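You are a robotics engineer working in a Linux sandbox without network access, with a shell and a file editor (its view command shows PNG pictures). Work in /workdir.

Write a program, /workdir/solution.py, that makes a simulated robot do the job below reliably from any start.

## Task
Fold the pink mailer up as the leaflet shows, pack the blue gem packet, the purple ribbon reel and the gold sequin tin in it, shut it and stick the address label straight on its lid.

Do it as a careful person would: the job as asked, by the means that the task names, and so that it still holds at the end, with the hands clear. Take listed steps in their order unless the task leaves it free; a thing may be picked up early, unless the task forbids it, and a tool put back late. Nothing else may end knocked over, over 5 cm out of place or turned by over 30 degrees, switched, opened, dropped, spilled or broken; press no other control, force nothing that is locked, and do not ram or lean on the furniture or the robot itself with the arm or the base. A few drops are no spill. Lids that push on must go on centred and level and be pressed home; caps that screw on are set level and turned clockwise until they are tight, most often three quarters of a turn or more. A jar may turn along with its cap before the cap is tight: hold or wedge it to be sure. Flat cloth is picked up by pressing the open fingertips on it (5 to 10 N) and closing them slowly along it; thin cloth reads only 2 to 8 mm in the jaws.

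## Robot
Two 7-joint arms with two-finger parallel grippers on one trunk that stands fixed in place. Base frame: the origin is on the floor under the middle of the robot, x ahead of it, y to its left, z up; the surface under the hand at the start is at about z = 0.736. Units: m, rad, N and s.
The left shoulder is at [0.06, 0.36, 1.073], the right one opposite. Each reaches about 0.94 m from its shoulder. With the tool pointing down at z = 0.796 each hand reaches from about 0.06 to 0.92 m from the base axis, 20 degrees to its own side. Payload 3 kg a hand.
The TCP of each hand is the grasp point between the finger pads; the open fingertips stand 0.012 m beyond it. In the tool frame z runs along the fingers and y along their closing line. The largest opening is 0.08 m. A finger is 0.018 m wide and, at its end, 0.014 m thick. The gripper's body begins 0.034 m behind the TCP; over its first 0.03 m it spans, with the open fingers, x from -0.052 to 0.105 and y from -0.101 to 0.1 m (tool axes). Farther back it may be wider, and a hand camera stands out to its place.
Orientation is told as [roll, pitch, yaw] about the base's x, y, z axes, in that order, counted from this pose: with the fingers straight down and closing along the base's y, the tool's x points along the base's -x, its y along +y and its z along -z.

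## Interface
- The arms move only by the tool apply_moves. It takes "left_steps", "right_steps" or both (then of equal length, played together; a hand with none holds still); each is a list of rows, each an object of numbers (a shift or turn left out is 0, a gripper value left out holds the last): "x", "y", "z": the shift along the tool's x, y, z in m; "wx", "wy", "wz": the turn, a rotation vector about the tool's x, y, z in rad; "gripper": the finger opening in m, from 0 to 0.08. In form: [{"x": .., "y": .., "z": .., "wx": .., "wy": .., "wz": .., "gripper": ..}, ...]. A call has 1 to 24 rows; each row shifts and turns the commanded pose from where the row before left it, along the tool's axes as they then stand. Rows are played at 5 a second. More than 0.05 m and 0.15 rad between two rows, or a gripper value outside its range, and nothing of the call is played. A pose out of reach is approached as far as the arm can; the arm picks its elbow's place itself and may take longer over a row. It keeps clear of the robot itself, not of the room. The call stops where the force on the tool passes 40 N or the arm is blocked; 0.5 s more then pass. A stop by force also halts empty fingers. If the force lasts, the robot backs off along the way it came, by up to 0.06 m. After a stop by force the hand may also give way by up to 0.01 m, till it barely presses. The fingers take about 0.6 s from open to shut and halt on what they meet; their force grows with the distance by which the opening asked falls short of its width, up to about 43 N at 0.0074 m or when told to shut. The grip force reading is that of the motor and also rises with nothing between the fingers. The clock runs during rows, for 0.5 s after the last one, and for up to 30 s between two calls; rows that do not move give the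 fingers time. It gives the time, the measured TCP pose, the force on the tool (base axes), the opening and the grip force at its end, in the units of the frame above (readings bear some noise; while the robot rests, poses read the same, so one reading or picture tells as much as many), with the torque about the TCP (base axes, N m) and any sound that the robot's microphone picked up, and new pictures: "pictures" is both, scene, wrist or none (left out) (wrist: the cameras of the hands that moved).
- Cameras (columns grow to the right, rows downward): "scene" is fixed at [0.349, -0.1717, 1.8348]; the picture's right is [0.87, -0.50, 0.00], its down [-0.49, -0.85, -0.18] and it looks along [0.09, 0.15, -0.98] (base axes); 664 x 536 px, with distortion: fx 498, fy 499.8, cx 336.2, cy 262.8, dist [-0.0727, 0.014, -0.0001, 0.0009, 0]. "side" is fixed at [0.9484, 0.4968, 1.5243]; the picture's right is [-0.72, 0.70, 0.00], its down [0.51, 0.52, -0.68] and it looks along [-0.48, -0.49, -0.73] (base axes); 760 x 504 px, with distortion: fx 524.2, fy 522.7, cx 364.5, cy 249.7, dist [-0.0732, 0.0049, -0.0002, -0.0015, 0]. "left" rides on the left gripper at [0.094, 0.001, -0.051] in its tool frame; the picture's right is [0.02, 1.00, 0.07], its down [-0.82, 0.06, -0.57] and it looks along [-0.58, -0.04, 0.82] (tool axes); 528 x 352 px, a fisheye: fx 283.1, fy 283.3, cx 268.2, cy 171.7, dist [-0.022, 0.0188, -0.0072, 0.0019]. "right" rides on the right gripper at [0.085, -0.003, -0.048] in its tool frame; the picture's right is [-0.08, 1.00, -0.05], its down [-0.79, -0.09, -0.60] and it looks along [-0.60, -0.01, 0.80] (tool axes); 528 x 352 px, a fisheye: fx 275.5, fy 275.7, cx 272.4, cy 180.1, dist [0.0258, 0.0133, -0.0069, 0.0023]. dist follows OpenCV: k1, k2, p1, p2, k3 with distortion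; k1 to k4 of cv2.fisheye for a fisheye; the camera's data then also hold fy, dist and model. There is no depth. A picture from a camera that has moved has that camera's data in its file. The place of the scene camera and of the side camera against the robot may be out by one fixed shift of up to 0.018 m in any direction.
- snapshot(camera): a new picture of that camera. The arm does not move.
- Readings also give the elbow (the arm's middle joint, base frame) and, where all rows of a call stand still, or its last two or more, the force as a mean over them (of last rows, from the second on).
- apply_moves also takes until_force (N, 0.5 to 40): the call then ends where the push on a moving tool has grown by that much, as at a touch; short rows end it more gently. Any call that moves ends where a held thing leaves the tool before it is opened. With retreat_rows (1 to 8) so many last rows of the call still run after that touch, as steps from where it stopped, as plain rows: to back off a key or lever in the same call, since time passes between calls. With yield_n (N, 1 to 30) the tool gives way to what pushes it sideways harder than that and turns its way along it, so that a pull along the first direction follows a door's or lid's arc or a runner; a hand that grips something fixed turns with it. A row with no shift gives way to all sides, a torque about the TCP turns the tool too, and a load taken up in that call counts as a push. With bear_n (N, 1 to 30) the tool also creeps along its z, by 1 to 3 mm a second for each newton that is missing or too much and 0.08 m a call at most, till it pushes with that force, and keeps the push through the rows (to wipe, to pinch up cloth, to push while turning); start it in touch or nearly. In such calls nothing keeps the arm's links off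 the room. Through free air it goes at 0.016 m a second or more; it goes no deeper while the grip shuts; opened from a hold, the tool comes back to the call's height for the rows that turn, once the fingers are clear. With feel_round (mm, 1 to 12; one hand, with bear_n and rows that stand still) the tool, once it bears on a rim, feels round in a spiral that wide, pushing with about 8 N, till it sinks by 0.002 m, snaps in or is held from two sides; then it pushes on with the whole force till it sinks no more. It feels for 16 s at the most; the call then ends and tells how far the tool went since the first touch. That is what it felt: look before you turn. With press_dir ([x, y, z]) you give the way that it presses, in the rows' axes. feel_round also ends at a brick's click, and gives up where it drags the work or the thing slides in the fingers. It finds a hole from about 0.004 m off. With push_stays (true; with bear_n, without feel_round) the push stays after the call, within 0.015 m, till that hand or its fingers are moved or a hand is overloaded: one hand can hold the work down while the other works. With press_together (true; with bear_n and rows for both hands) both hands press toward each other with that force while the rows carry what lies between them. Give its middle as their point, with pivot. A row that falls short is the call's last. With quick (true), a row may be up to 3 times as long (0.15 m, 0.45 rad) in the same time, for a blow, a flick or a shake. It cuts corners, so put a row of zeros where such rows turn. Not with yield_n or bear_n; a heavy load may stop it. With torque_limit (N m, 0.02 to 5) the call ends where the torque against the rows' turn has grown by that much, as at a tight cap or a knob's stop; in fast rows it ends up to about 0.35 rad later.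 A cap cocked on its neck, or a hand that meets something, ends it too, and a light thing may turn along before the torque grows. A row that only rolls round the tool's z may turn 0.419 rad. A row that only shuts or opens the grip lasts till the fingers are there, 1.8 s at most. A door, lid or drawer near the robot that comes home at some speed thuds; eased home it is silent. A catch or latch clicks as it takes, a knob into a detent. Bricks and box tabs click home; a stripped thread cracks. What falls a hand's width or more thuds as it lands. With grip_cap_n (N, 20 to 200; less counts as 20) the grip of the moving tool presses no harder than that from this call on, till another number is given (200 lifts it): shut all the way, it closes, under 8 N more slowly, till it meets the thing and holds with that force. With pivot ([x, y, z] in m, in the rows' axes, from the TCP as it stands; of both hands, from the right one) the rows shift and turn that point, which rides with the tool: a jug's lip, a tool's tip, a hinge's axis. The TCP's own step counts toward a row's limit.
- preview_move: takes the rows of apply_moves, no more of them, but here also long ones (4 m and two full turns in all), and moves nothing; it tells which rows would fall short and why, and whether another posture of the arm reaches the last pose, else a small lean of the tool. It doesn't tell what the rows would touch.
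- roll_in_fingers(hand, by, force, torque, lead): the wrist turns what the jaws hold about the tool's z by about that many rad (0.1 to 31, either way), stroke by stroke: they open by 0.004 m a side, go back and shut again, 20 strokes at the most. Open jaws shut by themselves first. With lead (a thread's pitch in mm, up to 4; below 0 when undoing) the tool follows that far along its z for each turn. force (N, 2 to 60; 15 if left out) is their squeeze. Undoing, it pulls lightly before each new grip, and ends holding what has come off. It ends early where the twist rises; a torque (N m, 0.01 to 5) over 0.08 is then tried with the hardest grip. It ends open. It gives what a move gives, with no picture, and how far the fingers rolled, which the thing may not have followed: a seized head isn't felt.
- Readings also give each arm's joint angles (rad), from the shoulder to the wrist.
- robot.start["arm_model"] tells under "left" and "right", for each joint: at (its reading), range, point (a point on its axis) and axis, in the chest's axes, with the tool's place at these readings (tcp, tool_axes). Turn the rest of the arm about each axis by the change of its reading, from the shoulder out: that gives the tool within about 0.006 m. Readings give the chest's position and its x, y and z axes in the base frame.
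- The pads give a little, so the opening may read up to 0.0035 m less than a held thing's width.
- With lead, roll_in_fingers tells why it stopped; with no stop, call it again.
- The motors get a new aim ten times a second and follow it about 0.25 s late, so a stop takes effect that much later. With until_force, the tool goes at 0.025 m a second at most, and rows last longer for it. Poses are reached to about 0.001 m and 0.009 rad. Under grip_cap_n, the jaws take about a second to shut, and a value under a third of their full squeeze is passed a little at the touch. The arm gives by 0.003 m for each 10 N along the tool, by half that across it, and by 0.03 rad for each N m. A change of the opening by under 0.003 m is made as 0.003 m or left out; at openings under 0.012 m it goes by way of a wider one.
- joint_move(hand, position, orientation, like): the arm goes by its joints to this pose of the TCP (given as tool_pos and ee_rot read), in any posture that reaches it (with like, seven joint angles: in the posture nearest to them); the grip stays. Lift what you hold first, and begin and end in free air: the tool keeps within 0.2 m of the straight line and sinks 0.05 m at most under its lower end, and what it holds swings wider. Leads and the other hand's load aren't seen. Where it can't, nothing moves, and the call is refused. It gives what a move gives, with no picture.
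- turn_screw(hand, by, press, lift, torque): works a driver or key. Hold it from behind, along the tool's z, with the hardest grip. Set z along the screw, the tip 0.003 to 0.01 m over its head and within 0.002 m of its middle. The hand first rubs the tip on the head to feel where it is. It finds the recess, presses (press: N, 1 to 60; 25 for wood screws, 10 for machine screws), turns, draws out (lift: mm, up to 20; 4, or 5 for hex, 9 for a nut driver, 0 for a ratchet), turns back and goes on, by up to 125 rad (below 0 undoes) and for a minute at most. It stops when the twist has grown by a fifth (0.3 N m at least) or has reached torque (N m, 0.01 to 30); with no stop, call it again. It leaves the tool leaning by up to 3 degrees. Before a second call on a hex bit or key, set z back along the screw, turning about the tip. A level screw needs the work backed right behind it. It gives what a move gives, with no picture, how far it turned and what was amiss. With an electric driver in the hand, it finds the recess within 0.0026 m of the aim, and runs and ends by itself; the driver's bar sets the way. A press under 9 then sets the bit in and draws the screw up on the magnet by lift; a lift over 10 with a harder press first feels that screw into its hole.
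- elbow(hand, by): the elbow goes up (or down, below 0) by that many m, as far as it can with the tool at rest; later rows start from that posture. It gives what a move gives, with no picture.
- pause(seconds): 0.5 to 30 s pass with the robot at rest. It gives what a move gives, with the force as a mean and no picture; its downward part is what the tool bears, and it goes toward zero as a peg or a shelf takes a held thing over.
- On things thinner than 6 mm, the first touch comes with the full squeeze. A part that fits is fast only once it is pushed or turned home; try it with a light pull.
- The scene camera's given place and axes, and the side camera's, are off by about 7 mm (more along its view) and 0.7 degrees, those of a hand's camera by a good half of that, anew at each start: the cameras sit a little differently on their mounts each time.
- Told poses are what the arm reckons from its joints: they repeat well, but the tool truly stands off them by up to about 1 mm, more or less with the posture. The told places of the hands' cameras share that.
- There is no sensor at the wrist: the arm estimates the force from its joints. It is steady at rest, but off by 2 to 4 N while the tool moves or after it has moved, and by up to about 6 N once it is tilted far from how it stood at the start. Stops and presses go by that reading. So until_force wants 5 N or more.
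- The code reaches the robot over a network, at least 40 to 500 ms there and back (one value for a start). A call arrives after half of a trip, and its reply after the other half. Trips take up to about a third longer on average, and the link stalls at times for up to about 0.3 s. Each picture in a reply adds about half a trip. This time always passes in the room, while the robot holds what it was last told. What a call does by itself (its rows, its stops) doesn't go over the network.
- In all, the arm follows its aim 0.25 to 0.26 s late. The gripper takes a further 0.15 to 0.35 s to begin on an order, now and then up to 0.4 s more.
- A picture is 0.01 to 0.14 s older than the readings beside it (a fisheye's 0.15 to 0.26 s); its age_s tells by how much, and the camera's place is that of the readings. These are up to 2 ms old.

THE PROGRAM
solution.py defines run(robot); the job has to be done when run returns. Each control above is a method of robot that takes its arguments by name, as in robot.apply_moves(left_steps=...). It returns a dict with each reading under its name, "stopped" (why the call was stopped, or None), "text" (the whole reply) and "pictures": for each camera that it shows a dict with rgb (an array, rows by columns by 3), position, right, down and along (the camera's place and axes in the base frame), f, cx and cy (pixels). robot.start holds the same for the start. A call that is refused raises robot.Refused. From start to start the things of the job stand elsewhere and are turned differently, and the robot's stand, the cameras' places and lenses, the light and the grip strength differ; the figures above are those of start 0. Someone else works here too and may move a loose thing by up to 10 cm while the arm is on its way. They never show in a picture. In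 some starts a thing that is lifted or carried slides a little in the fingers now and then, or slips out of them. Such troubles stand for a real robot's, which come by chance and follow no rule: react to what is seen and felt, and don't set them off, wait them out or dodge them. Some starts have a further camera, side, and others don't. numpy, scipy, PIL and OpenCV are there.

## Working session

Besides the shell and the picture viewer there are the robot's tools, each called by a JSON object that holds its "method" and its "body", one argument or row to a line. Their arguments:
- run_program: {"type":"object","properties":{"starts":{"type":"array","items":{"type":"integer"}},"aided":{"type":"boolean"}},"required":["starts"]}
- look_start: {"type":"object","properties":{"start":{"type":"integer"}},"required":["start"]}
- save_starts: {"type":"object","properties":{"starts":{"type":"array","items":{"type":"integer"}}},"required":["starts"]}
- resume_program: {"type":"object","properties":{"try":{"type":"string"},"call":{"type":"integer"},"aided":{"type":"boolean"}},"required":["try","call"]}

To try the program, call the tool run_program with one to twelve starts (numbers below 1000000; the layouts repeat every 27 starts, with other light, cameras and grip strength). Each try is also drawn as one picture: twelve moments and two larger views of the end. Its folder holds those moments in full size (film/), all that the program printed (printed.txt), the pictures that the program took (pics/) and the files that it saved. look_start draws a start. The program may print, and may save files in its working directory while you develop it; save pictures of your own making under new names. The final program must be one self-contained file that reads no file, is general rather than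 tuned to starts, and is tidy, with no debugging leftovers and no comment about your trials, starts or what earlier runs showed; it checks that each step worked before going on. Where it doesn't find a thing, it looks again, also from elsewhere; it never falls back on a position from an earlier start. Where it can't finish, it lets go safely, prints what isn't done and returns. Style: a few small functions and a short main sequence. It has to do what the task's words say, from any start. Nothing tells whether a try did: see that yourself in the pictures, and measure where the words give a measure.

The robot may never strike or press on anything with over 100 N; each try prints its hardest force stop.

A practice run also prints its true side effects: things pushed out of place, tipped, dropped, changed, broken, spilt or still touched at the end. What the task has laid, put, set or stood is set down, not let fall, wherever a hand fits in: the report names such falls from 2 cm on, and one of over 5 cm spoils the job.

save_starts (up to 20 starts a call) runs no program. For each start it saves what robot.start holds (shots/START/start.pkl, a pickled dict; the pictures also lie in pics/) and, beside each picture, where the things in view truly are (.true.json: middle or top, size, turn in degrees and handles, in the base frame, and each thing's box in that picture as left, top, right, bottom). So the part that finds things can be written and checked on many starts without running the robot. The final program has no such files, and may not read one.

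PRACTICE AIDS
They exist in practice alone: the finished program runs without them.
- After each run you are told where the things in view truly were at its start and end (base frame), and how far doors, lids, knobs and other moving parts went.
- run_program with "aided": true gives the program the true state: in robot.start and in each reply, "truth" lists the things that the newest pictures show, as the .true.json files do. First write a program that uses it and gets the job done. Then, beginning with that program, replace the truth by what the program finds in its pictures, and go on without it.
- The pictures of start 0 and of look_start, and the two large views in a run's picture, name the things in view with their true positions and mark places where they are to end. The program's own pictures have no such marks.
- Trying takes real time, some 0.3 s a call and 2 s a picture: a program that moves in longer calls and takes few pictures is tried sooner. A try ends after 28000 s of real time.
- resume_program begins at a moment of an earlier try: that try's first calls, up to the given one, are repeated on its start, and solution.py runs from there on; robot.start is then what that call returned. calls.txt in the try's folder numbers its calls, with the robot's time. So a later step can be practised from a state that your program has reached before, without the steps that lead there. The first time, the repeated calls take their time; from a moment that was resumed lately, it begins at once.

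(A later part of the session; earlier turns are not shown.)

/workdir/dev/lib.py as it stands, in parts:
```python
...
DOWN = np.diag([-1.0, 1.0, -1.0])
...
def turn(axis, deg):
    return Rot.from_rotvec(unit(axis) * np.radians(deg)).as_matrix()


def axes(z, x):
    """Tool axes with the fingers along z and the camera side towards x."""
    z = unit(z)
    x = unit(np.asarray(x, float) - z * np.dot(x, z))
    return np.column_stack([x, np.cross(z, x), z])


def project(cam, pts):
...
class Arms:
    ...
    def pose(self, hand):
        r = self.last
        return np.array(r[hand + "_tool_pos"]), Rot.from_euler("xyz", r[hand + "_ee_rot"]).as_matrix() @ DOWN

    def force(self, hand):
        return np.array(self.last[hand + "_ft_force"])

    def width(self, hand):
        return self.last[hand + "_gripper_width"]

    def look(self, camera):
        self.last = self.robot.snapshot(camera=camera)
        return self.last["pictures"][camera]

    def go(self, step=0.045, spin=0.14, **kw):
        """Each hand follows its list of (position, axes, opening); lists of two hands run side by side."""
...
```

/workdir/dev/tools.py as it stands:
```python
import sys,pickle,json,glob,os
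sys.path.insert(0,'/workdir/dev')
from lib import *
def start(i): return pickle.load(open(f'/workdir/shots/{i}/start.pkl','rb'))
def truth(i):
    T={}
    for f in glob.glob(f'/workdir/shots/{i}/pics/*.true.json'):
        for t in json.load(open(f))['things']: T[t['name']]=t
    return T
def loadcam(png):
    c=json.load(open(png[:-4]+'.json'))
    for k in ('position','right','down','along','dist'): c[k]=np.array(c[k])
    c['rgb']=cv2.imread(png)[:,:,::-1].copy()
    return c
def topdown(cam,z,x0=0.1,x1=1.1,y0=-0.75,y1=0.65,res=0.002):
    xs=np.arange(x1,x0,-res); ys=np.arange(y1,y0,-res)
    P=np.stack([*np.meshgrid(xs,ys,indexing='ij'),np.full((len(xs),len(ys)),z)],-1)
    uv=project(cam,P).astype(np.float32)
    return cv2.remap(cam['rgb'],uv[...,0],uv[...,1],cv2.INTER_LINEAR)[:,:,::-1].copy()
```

View /workdir/v/a.png

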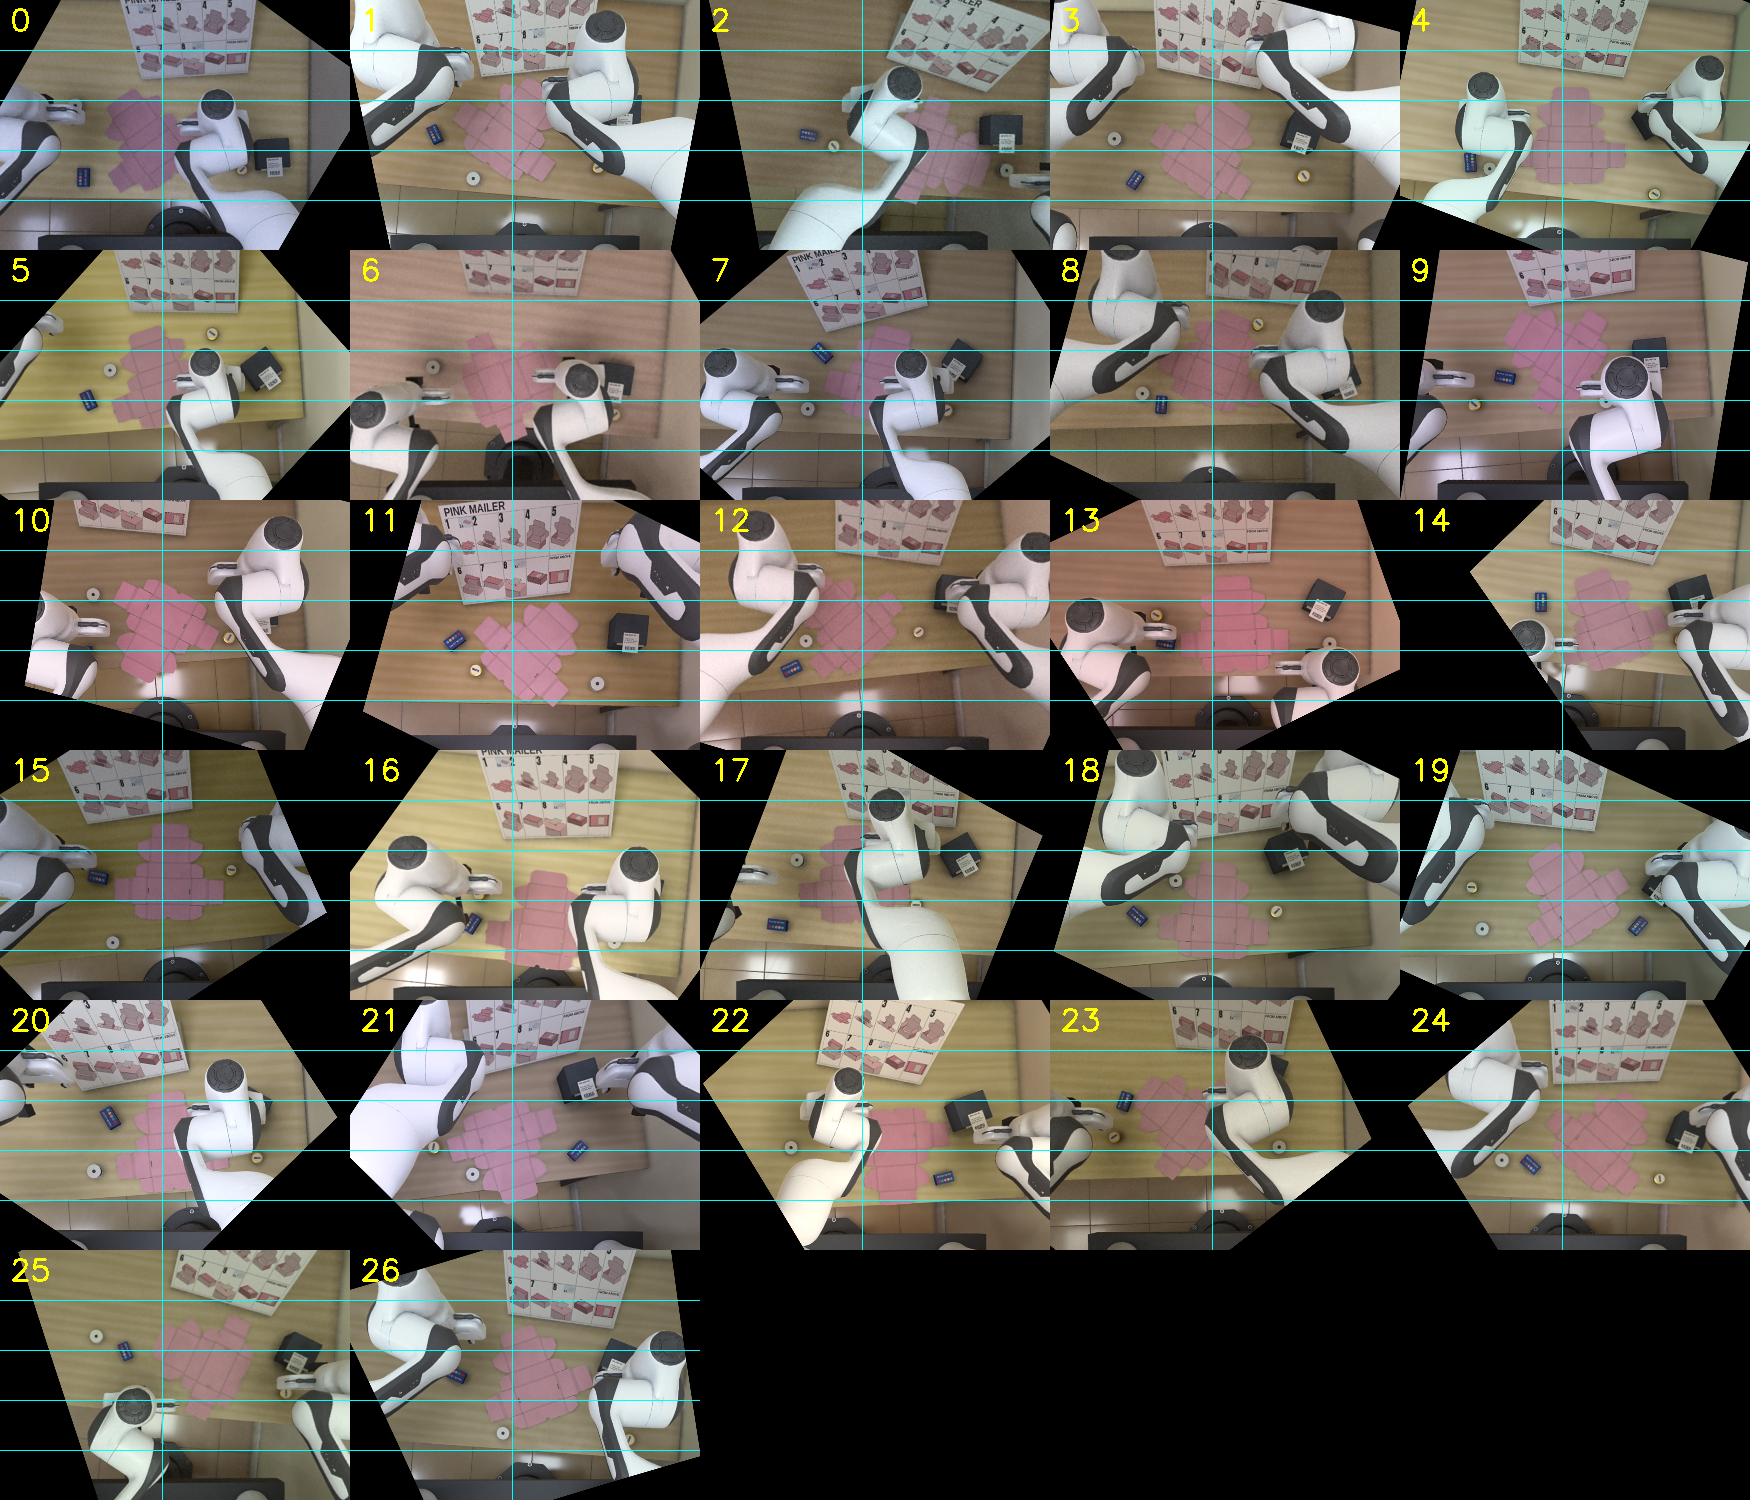

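```bash
cd /workdir; cat > dev/mk <<'E'
#!/bin/bash
cd /workdir/dev; cat lib.py "$@" > ../solution.py; python3 -m py_compile ../solution.py
E
chmod +x dev/mk
cat > dev/e1.py <<'E'

def run(robot):
    a = Arms(robot)
    import os, sys
    print(os.getcwd(), [m for m in dir(robot) if not m.startswith('_')])
    R = turn(Y, -25) @ DOWN
    print(a.go(right=([0.74, -0.13, 1.02], R), left=([0.5, 0.35, 1.05], DOWN)))
    print(a.last['text']); print(a.last.keys())
    a.look('right')
    print(a.go(right=([0.74, 0.06, 1.02], R)))
    a.look('right')
    print(a.last.keys())
    R = turn(Y, 25) @ DOWN
    print(a.go(right=([0.58, -0.02, 1.0], R)))
    a.look('right')
    print(a.last['text'])
    print(a.last.get('truth'))
    # feeder
    R = turn(Z, 32) @ turn(Y, -30) @ DOWN
    print(a.go(right=([0.53, -0.39, 0.9], R)))
    a.look('right')
    R = turn(Z, 32) @ turn(Y, -60) @ DOWN
    print(a.go(right=([0.50, -0.41, 0.86], R)))
    a.look('right')
    print(a.last['text'])
    # fingers
    print(a.go(right=([0.50, -0.2, 1.0], DOWN)))
    Rr = turn(Z, 90) @ turn(Y, -45) @ DOWN
    print(a.go(right=([0.50, -0.06, 0.93], Rr), left=([0.5, 0.06, 0.86], turn(Z, 90) @ DOWN, 0.03)))
    print(a.last['text'])
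    a.look('right'); a.look('side')
    print(a.go(right=([0.50, -0.10, 0.93], Rr)))
    print(a.go(left=([0.5, 0.06, 0.86], DOWN, 0.0)))
    a.look('right'); a.look('side')
    print(a.last['text'])
E
dev/mk e1.py
```

```text
(no output)
```

{"method": "run_program", "body": {
  "starts": [4],
  "aided": true
}}

```text
start 4: the program crashed; ended at 3 s after 2 calls; force stops 0; side effects: none; picture: runs/003_start4/film.png
truly, at the start (base frame, m): pink mailer middle [0.491, -0.016, 0.741], turned -90.0 degrees; blue gem packet middle [0.458, 0.375, 0.748], turned 4.0 degrees; pink mailer inside top [0.495, -0.016, 0.742], turned -90.0 degrees; purple ribbon reel middle [0.432, 0.299, 0.748], turned 99.0 degrees; gold sequin tin middle [0.336, -0.346, 0.747], turned 60.0 degrees; address label middle [0.581, -0.362, 0.815], turned -58.0 degrees; label feeder middle [0.622, -0.336, 0.777], turned -58.0 degrees; pink mailer right inner wall middle [0.49, -0.202, 0.741], turned to -0.0 degrees (shut 90.0, open 0.0); pink mailer right wall top middle [0.49, -0.169, 0.741], turned to -0.0 degrees (shut 90.0, open 0.0); pink mailer right back ear middle [0.571, -0.124, 0.741], turned to 0.0 degrees (shut 90.0, open 0.0); pink mailer right outer wall middle [0.49, -0.135, 0.741], turned to -0.0 degrees (shut 90.0, open 0.0); pink mailer right lid wing middle [0.653, -0.117, 0.741], turned to 0.0 degrees (shut 90.0, open 0.0); pink mailer left inner wall middle [0.493, 0.17, 0.741], turned to -0.0 degrees (shut 90.0, open 0.0); pink mailer left wall top middle [0.493, 0.137, 0.741], turned to -0.0 degrees (shut 90.0, open 0.0); pink mailer right front ear middle [0.41, -0.123, 0.741], turned to -0.0 degrees (shut 90.0, open 0.0); pink mailer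 left outer wall middle [0.492, 0.103, 0.741], turned to -0.0 degrees (shut 90.0, open 0.0)
truly, at the end (base frame, m): pink mailer middle [0.491, -0.016, 0.741], turned -90.0 degrees; blue gem packet middle [0.458, 0.375, 0.748], turned 4.0 degrees; pink mailer inside top [0.495, -0.016, 0.742], turned -90.0 degrees; purple ribbon reel middle [0.432, 0.299, 0.748], turned 99.0 degrees; gold sequin tin middle [0.336, -0.346, 0.747], turned 60.0 degrees; address label middle [0.581, -0.362, 0.815], turned -58.0 degrees; mailer leaflet middle [0.92, -0.031, 0.872], turned -98.0 degrees; pink mailer right lid wing middle [0.653, -0.117, 0.741], turned to 0.0 degrees (shut 90.0, open 0.0); pink mailer tuck flap middle [0.73, -0.018, 0.741], turned to -0.0 degrees (shut 90.0, open 0.0); pink mailer lid middle [0.654, -0.017, 0.741], turned to -0.0 degrees (shut 90.0, open 0.0); pink mailer right back ear middle [0.571, -0.124, 0.741], turned to 0.0 degrees (shut 90.0, open 0.0); label feeder middle [0.622, -0.336, 0.777], turned -58.0 degrees; pink mailer back wall middle [0.574, -0.017, 0.741], turned to -0.0 degrees (shut 90.0, open 0.0); pink mailer left inner wall middle [0.493, 0.17, 0.741], turned to -0.0 degrees (shut 90.0, open 0.0); pink mailer left lid wing middle [0.655, 0.082, 0.741], turned to 0.0 degrees (shut 90.0, open 0.0); pink mailer right outer wall middle [0.49, -0.135, 0.741], turned to -0.0 degrees (shut 90.0, open 0.0)
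truly, parts that move: pink mailer right inner wall turns from 90 (shut) to 0 (open) degrees: -0 at the start, -0 to -0 on the way, -0 at the end; pink mailer right wall top turns from 90 (shut) to 0 (open) degrees: -0 at the start, -0 to -0 on the way, -0 at the end; pink mailer right back ear turns from 90 (shut) to 0 (open) degrees: 0 at the start, 0 to 0 on the way, 0 at the end; pink mailer right outer wall turns from 90 (shut) to 0 (open) degrees: -0 at the start, -0 to -0 on the way, -0 at the end; pink mailer right lid wing turns from 90 (shut) to 0 (open) degrees: 0 at the start, 0 to 0 on the way, 0 at the end; pink mailer left inner wall turns from 90 (shut) to 0 (open) degrees: -0 at the start, -0 to -0 on the way, -0 at the end; pink mailer left wall top turns from 90 (shut) to 0 (open) degrees: -0 at the start, -0 to -0 on the way, -0 at the end; pink mailer right front ear turns from 90 (shut) to 0 (open) degrees: -0 at the start, -0 to -0 on the way, -0 at the end
/workdir/runs/003_start4 ['Refused', 'start']
None
time: 2.6
left_tool_pos: [0.5003, 0.3485, 1.0502]
left_ee_rot: [0.0, 0.0, -0.002]
left_ft_force: [-2.0, -2.2, 0.0]
left_wrist_torque: [0.13, -0.25, 0.09]
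left_gripper_width: 0.0799
left_gripper_force: 0.1
left_joint angles: [0.012, -0.297, 0.014, 2.449, 0.005, 0.99, 0.019]
left_elbow: [0.0459, 0.3591, 1.399]
right_tool_pos: [0.7402, -0.131, 1.0198]
right_ee_rot: [-0.002, -0.436, -0.002]
right_ft_force: [-0.3, -0.4, 1.1]
right_wrist_torque: [0.03, -0.09, 0.0]
right_gripper_width: 0.0799
right_gripper_force: 0.0
right_joint angles: [0.284, 0.389, 0.058, 1.806, -0.314, 0.553, 0.569]
right_elbow: [0.2471, -0.3001, 1.334]
left joints allow a turn about the tool's z of: [3.84, -2.094]
right joints allow a turn about the tool's z of: [2.269, -4.538]
chest position: [-0.0001, -0.0, 1.073]
chest axes: [[1.0, 0.0, 0.0], [0.0, 1.0, 0.0], [0.0, 0.0, 1.0]]
dict_keys(['stopped', 'text', 'time', 'left_tool_pos', 'left_ee_rot', 'left_ft_force', 'left_wrist_torque', 'left_gripper_width', 'left_gripper_force', 'left_joint angles', 'left_elbow', 'right_tool_pos', 'right_ee_rot', 'right_ft_force', 'right_wrist_torque', 'right_gripper_width', 'right_gripper_force', 'right_joint angles', 'right_elbow', "left joints allow a turn about the tool's z of", "right joints allow a turn about the tool's z of", 'chest position', 'chest axes', 'truth', 'pictures'])
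Traceback (most recent call last):
  File "solution.py", line 126, in run
    print(a.go(right=([0.74, 0.06, 1.02], R)))
          ~~~~^^^^^^^^^^^^^^^^^^^^^^^^^^^^^^^
  File "solution.py", line 81, in go
    at = {h: self.pose(h) for h in ways}
             ~~~~~~~~~^^^
  File "solution.py", line 65, in pose
    return np.array(r[hand + "_tool_pos"]), Rot.from_euler("xyz", r[hand + "_ee_rot"]).as_matrix() @ DOWN
                    ~^^^^^^^^^^^^^^^^^^^^
KeyError: 'right_tool_pos'
```

```bash
cd /workdir; python3 - <<'E'
s=open('dev/lib.py').read()
s=s.replace('''        self.last = self.robot.snapshot(camera=camera)
        return self.last["pictures"][camera]''','''        self.seen = self.robot.snapshot(camera=camera)
        return self.seen["pictures"][camera]''')
open('dev/lib.py','w').write(s)
s=open('dev/e1.py').read()
s=s.replace("print(a.last['text'])","print(a.pose('right')[0],a.pose('left')[0])").replace("; print(a.last.keys())","").replace("print(a.last.keys())","print(a.seen.keys(), a.seen['text'])").replace("print(a.last.get('truth'))","print([t['name'] for t in a.seen['truth']])")
open('dev/e1.py','w').write(s)
E
dev/mk e1.py
```

```text
(no output)
```

{"method": "run_program", "body": {
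  "starts": [4],
  "aided": true
}}

```text
start 4: the program ran to its end; ended at 25 s after 18 calls; force stops 0; side effects: none; picture: runs/004_start4/film.png
truly, at the start (base frame, m): pink mailer middle [0.491, -0.016, 0.741], turned -90.0 degrees; blue gem packet middle [0.458, 0.375, 0.748], turned 4.0 degrees; pink mailer inside top [0.495, -0.016, 0.742], turned -90.0 degrees; purple ribbon reel middle [0.432, 0.299, 0.748], turned 99.0 degrees; gold sequin tin middle [0.336, -0.346, 0.747], turned 60.0 degrees; address label middle [0.581, -0.362, 0.815], turned -58.0 degrees; label feeder middle [0.622, -0.336, 0.777], turned -58.0 degrees; pink mailer right inner wall middle [0.49, -0.202, 0.741], turned to -0.0 degrees (shut 90.0, open 0.0); pink mailer right wall top middle [0.49, -0.169, 0.741], turned to -0.0 degrees (shut 90.0, open 0.0); pink mailer right back ear middle [0.571, -0.124, 0.741], turned to 0.0 degrees (shut 90.0, open 0.0); pink mailer right outer wall middle [0.49, -0.135, 0.741], turned to -0.0 degrees (shut 90.0, open 0.0); pink mailer right lid wing middle [0.653, -0.117, 0.741], turned to 0.0 degrees (shut 90.0, open 0.0); pink mailer left inner wall middle [0.493, 0.17, 0.741], turned to -0.0 degrees (shut 90.0, open 0.0); pink mailer left wall top middle [0.493, 0.137, 0.741], turned to -0.0 degrees (shut 90.0, open 0.0); pink mailer right front ear middle [0.41, -0.123, 0.741], turned to -0.0 degrees (shut 90.0, open 0.0); pink mailer left outer wall middle [0.492, 0.103, 0.741], turned to -0.0 degrees (shut 90.0, open 0.0)
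truly, at the end (base frame, m): pink mailer middle [0.491, -0.016, 0.741], turned -90.0 degrees; blue gem packet middle [0.458, 0.375, 0.748], turned 4.0 degrees; pink mailer inside top [0.495, -0.016, 0.742], turned -90.0 degrees; purple ribbon reel middle [0.432, 0.299, 0.748], turned 99.0 degrees; gold sequin tin middle [0.336, -0.346, 0.747], turned 60.0 degrees; address label middle [0.581, -0.362, 0.815], turned -58.0 degrees; pink mailer left outer wall middle [0.492, 0.103, 0.741], turned to -0.0 degrees (shut 90.0, open 0.0); pink mailer left wall top middle [0.493, 0.137, 0.741], turned to -0.0 degrees (shut 90.0, open 0.0); pink mailer left back ear middle [0.573, 0.091, 0.741], turned to 0.0 degrees (shut 90.0, open 0.0); pink mailer left front ear middle [0.412, 0.092, 0.741], turned to -0.0 degrees (shut 90.0, open 0.0); pink mailer back wall middle [0.574, -0.017, 0.741], turned to -0.0 degrees (shut 90.0, open 0.0); pink mailer left inner wall middle [0.493, 0.17, 0.741], turned to -0.0 degrees (shut 90.0, open 0.0); pink mailer front wall middle [0.41, -0.015, 0.741], turned to 0.0 degrees (shut 90.0, open 0.0); pink mailer right outer wall middle [0.49, -0.135, 0.741], turned to -0.0 degrees (shut 90.0, open 0.0); pink mailer left lid wing middle [0.655, 0.082, 0.741], turned to 0.0 degrees (shut 90.0, open 0.0); pink mailer right wall top middle [0.49, -0.169, 0.741], turned to -0.0 degrees (shut 90.0, open 0.0)
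truly, parts that move: pink mailer right inner wall turns from 90 (shut) to 0 (open) degrees: -0 at the start, -0 to -0 on the way, -0 at the end; pink mailer right wall top turns from 90 (shut) to 0 (open) degrees: -0 at the start, -0 to -0 on the way, -0 at the end; pink mailer right back ear turns from 90 (shut) to 0 (open) degrees: 0 at the start, 0 to 0 on the way, 0 at the end; pink mailer right outer wall turns from 90 (shut) to 0 (open) degrees: -0 at the start, -0 to -0 on the way, -0 at the end; pink mailer right lid wing turns from 90 (shut) to 0 (open) degrees: 0 at the start, 0 to 0 on the way, 0 at the end; pink mailer left inner wall turns from 90 (shut) to 0 (open) degrees: -0 at the start, -0 to -0 on the way, -0 at the end; pink mailer left wall top turns from 90 (shut) to 0 (open) degrees: -0 at the start, -0 to -0 on the way, -0 at the end; pink mailer right front ear turns from 90 (shut) to 0 (open) degrees: -0 at the start, -0 to -0 on the way, -0 at the end
/workdir/runs/004_start4 ['Refused', 'start']
None
[ 0.7404 -0.13    1.0199] [0.4996 0.35   1.0504]
None
dict_keys(['stopped', 'text', 'taken', 'truth', 'pictures']) taken
None
[ 0.5802 -0.0209  0.9999] [0.4999 0.3491 1.0506]
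['pink mailer', 'blue gem packet', 'pink mailer inside', 'purple ribbon reel', 'gold sequin tin', 'address label', 'pink mailer back wall', 'pink mailer lid', 'pink mailer right back ear', 'pink mailer left back ear', 'pink mailer right lid wing', 'pink mailer left lid wing', 'pink mailer right outer wall', 'pink mailer tuck flap', 'pink mailer left outer wall', 'pink mailer front wall']
None
None
[ 0.4996 -0.4097  0.8608] [0.4999 0.3491 1.0505]
None
None
[ 0.4996 -0.06    0.9295] [0.5009 0.0617 0.8591]
None
None
[ 0.4999 -0.1003  0.9295] [0.4995 0.0596 0.8599]
```

```bash
cd /workdir; ls runs/004_start4 runs/004_start4/*/; cat runs/004_start4/calls.txt | cut -c1-200 | head; cat > dev/a.py <<'E'
from tools import *
fs=sorted(glob.glob('runs/004_start4/pics/*.png'))
fs=[f for f in fs if not '000_' in f]
ims=[cv2.resize(cv2.imread(f)[::-1,::-1],None,fx=2.5,fy=2.5,interpolation=cv2.INTER_CUBIC) for f in fs[:2]]
cv2.imwrite('v/a.png',np.vstack(ims))
E
python3 dev/a.py
```

```text
runs/004_start4:
calls.txt
film
film.png
pics
printed.txt
solution.py

runs/004_start4/film/:
00_0s.png
01_0s.png
02_7s.png
03_7s.png
04_7s.png
05_15s.png
06_15s.png
07_21s.png
08_21s.png
09_21s.png
10_25s.png
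11_25s.png

runs/004_start4/pics/:
000_left.json
000_left.png
000_right.json
000_right.png
000_scene.json
000_scene.png
000_side.json
000_side.png
002_right.json
002_right.png
004_right.json
004_right.png
007_right.json
007_right.png
009_right.json
009_right.png
011_right.json
011_right.png
015_right.json
015_right.png
016_side.json
016_side.png
020_right.json
020_right.png
021_side.json
021_side.png
1 2.6 s apply_moves
2 2.8 s snapshot
3 4.7 s apply_moves
4 4.9 s snapshot
5 7.1 s apply_moves
6 7.3 s snapshot
7 10.1 s apply_moves
8 10.3 s snapshot
9 11.8 s apply_moves
10 12.1 s snapshot
```

View /workdir/v/a.png

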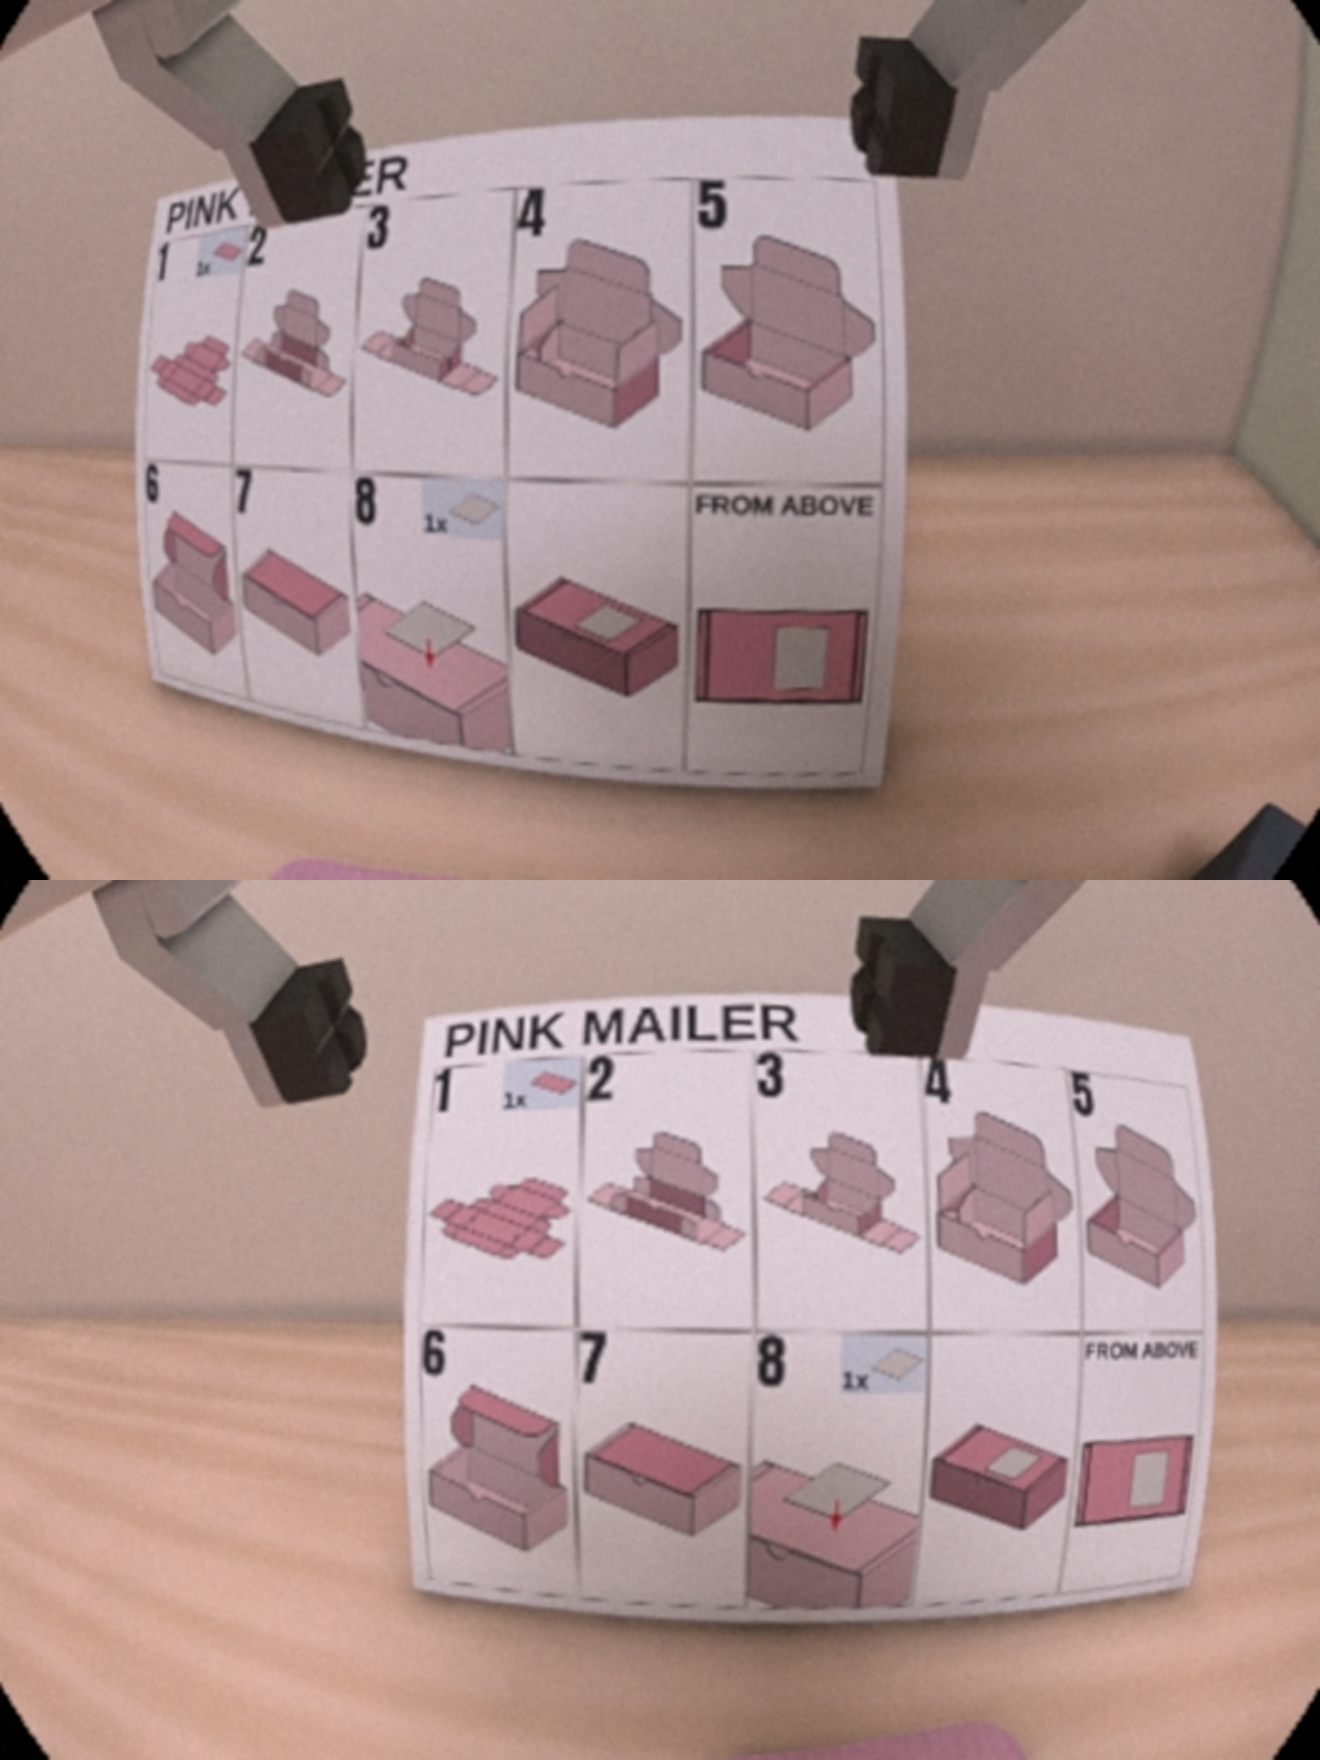

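```bash
cd /workdir; cat > dev/sheet.py <<'E'
import sys,cv2,numpy as np,glob,os
# usage: sheet.py cols scale files...
cols=int(sys.argv[1]); sc=float(sys.argv[2]); fs=sys.argv[3:]
ims=[]
for f in fs:
    im=cv2.imread(f)
    if 'left' in f or 'right' in f: im=im[::-1,::-1]
    im=cv2.resize(im,(int(528*sc),int(352*sc)),interpolation=cv2.INTER_CUBIC if sc>1 else cv2.INTER_AREA)
    cv2.putText(im,os.path.basename(f)[:-4],(5,15),0,0.5,(0,255,255),1)
    ims.append(im)
while len(ims)%cols: ims.append(ims[0]*0)
cv2.imwrite('/workdir/v/a.png',np.vstack([np.hstack(ims[i:i+cols]) for i in range(0,len(ims),cols)]))
E
python3 dev/sheet.py 2 1.4 runs/004_start4/pics/{007_right,009_right,011_right,015_right,020_right,016_side}.png
```

```text
(no output)
```

View /workdir/v/a.png

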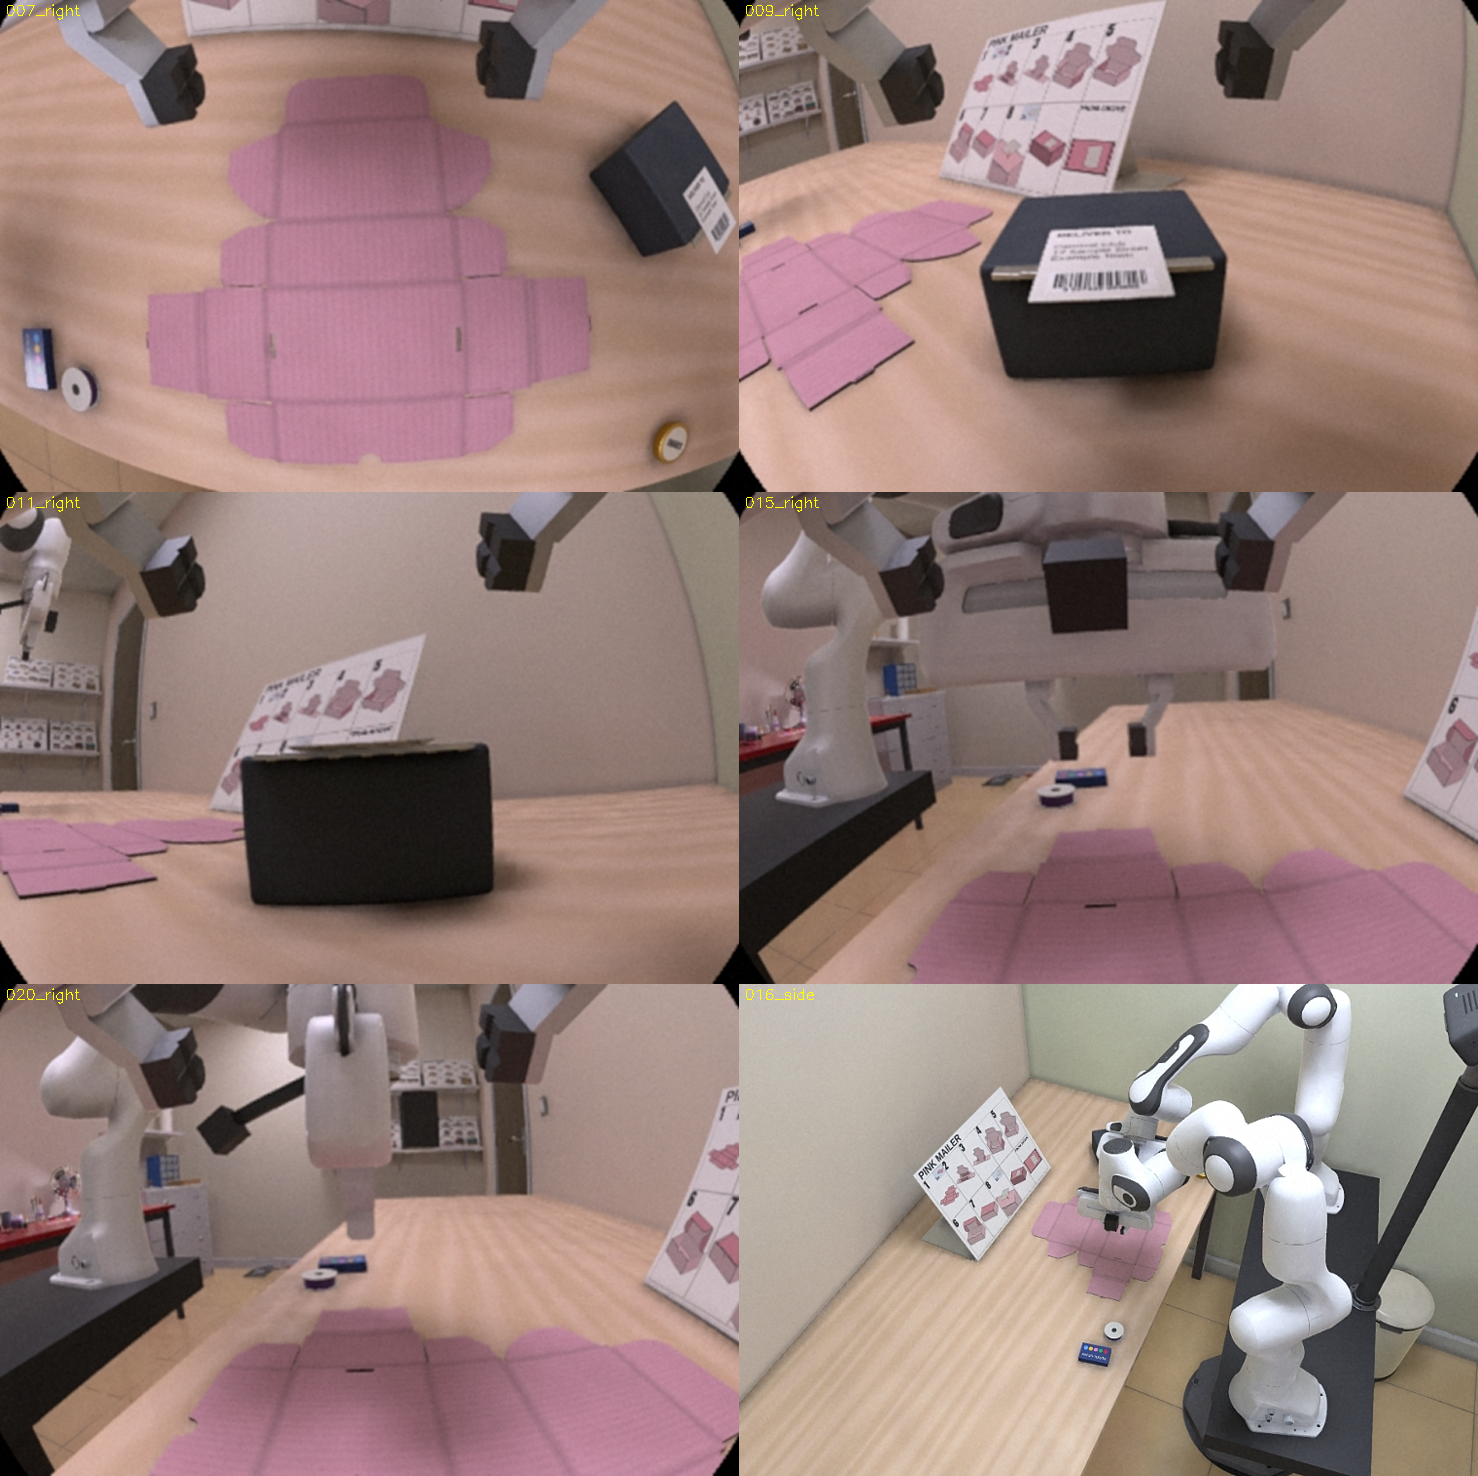

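```bash
cd /workdir; cat >> dev/tools.py <<'E'
def rect(cam,o,ex,ey,xr,yr,res,grid=0.01):
    xs=np.arange(xr[0],xr[1],res); ys=np.arange(yr[1],yr[0],-res)
    P=np.array(o)+xs[None,:,None]*np.array(ex)+ys[:,None,None]*np.array(ey)
    uv=project(cam,P).astype(np.float32)
    im=cv2.remap(cam['rgb'],uv[...,0],uv[...,1],cv2.INTER_CUBIC)[:,:,::-1].copy()
    if grid:
        ov=im.copy()
        for x in np.arange(np.ceil(xr[0]/grid),xr[1]/grid)*grid:
            c=int(round((x-xr[0])/res)); cv2.line(ov,(c,0),(c,9999),(255,255,0),1); 
        for y in np.arange(np.ceil(yr[0]/grid),yr[1]/grid)*grid:
            r=int(round((yr[1]-y)/res)); cv2.line(ov,(0,r),(9999,r),(255,255,0),1)
        im=cv2.addWeighted(im,.8,ov,.2,0)
        for x in np.arange(np.ceil(xr[0]/grid/2),xr[1]/grid/2)*grid*2: cv2.putText(im,'%d'%round(x*1000),(int((x-xr[0])/res)-10,12),0,0.35,(0,255,255),1)
        for y in np.arange(np.ceil(yr[0]/grid/2),yr[1]/grid/2)*grid*2: cv2.putText(im,'%d'%round(y*1000),(0,int((yr[1]-y)/res)+4),0,0.35,(0,255,255),1)
    return im
E
cat > dev/a.py <<'E'
from tools import *
c=loadcam('runs/004_start4/pics/015_right.png')
a=rect(c,[0.5009,0.0617-0.009,0.8591],X,Z,(-.06,.06),(-.02,.06),0.0002,0.005)
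c=loadcam('runs/004_start4/pics/020_right.png')
b=rect(c,[0.4995,0.0596,0.8599],X,Z,(-.14,.10),(-.02,.14),0.0004)
cv2.imwrite('v/a.png',np.hstack([a[:400],b[:400]]))
c=loadcam('runs/004_start4/pics/007_right.png')
y=np.radians(-90.45)
cv2.imwrite('v/b.png',rect(c,[0.4914,-0.016,0.7422],[np.cos(y),np.sin(y),0],[-np.sin(y),np.cos(y),0],(-.23,.23),(-.13,.28),0.0004))
E
python3 dev/a.py
```

```text
(no output)
```

View /workdir/v/a.png

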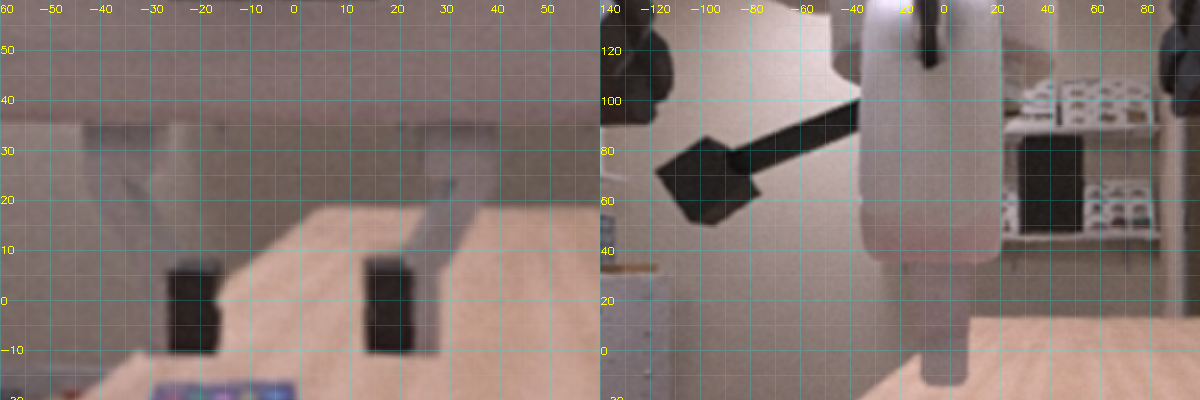

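View /workdir/v/b.png

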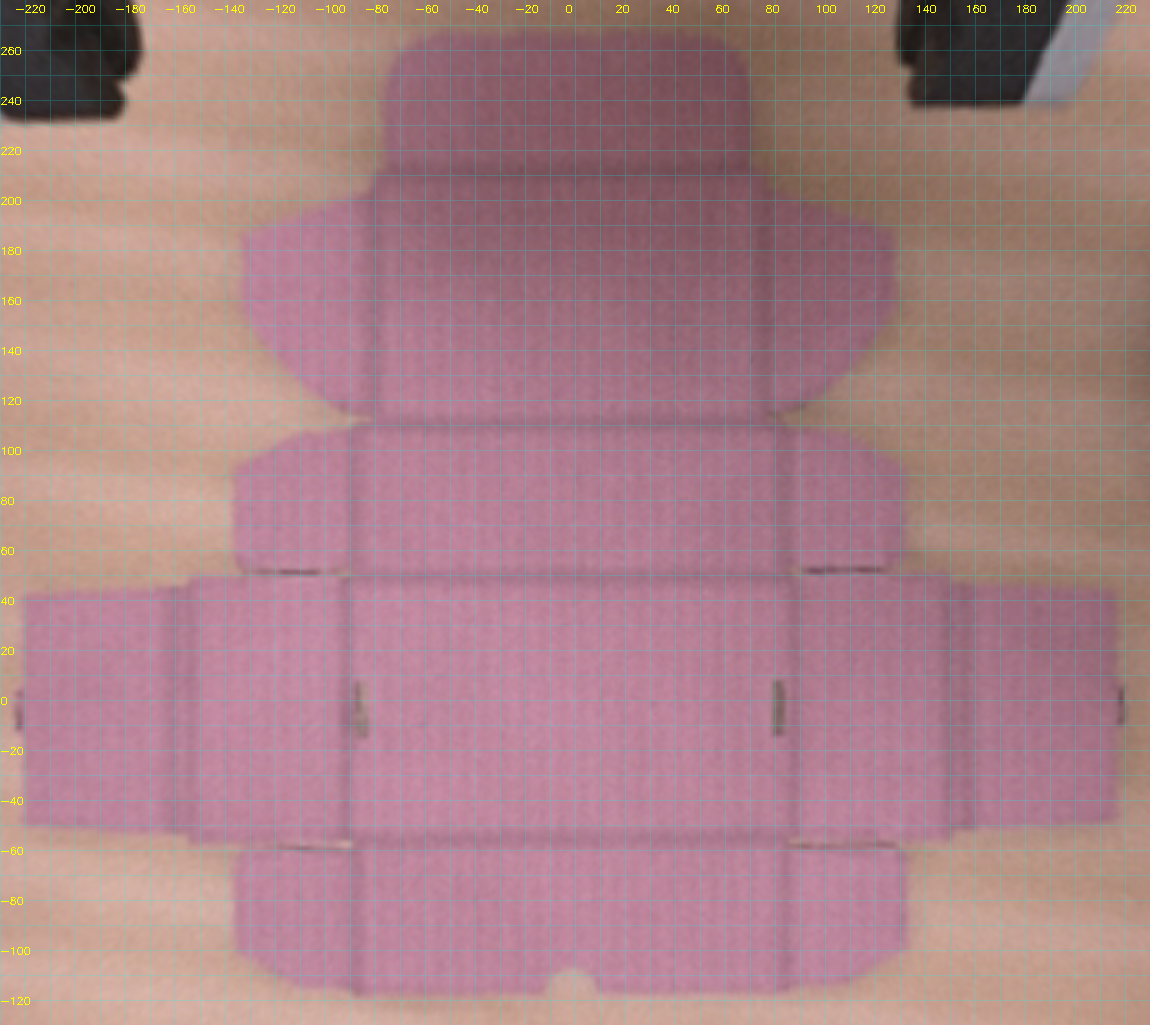

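```bash
cd /workdir; cat > dev/dbg.py <<'E'

SHORT = {"front wall": "F", "back wall": "B", "left front ear": "lfe", "right front ear": "rfe", "left back ear": "lbe", "right back ear": "rbe",
         "left outer wall": "Lo", "left wall top": "Lt", "left inner wall": "Li", "right outer wall": "Ro", "right wall top": "Rt", "right inner wall": "Ri",
         "lid": "lid", "left lid wing": "lw", "right lid wing": "rw", "tuck flap": "tuck"}


def tr(r):
    T = {t["name"]: t for t in r.get("truth") or []}
    s = " ".join("%s=%.0f" % (v, T["pink mailer " + k]["now"]) for k, v in SHORT.items() if "pink mailer " + k in T and abs(T["pink mailer " + k]["now"]) > 0.4)
    m = T.get("pink mailer")
    return s + (" M%s %s t%s" % (m["centre"], m["yaw"], m["tilt"]) if m else "")


def mm(v):
    return np.round(np.asarray(v) * 1000, 1).tolist()
E
cat > dev/e2.py <<'E'

def run(robot):
    a = Arms(robot)
    O = np.array([0.4914, -0.016, 0.7392]); M = turn(Z, -90.45)
    P = lambda x, y, z: O + M @ np.array([x, y, z + 12]) / 1000
    RL, RR = axes(-Z, Y), axes(-Z, -Y)
    a.go(left=(P(-120, 0, 60), RL, 0.0), right=(P(60, -135, 60), RR, 0.0))
    for i in range(6):
        s = 0.03 * (-1) ** i
        a.last = robot.apply_moves(right_steps=[dict(x=s, y=s, z=-s)])
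        print(mm(a.pose('right')[0] - P(60, -135, 60)), a.force('right'), a.last['right_ee_rot'], a.width('right'))
    for i in range(3):
        a.last = robot.apply_moves(right_steps=[dict(x=0)])
        print('zero', mm(a.pose('right')[0] - P(60, -135, 60)), a.force('right'))
    a.go(right=(P(60, -135, 8), RR), left=(P(-70, 0, 11), RL))
    print(a.last['text'])
    a.last = robot.apply_moves(right_steps=[dict(z=0.001)] * 16, until_force=5)
    print(a.last['text'])
    for i in range(2):
        a.last = robot.apply_moves(right_steps=[dict(x=0)] * 2)
        print('zero', mm(a.pose('right')[0] - P(60, -135, 0)), a.force('right'))
    for dz in [0.0005] * 4 + [-0.0005] * 10:
        a.last = robot.apply_moves(right_steps=[dict(z=dz)])
        print(dz, mm(a.pose('right')[0] - P(60, -135, 0)), a.force('right'))
    a.last = robot.apply_moves(left_steps=[dict(z=0.001)] * 16, until_force=5)
    print(mm(a.pose('left')[0] - P(-70, 0, 0)), a.force('left'))
    a.last = robot.apply_moves(left_steps=[dict(z=0.0)] * 8, bear_n=12, push_stays=True)
    print(a.last['text'])
    print(mm(a.pose('left')[0] - P(-70, 0, 0)), a.force('left'))
    print([t['name'] for t in a.last['truth']])
E
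dev/mk dbg.py e2.py
```

```text
(no output)
```

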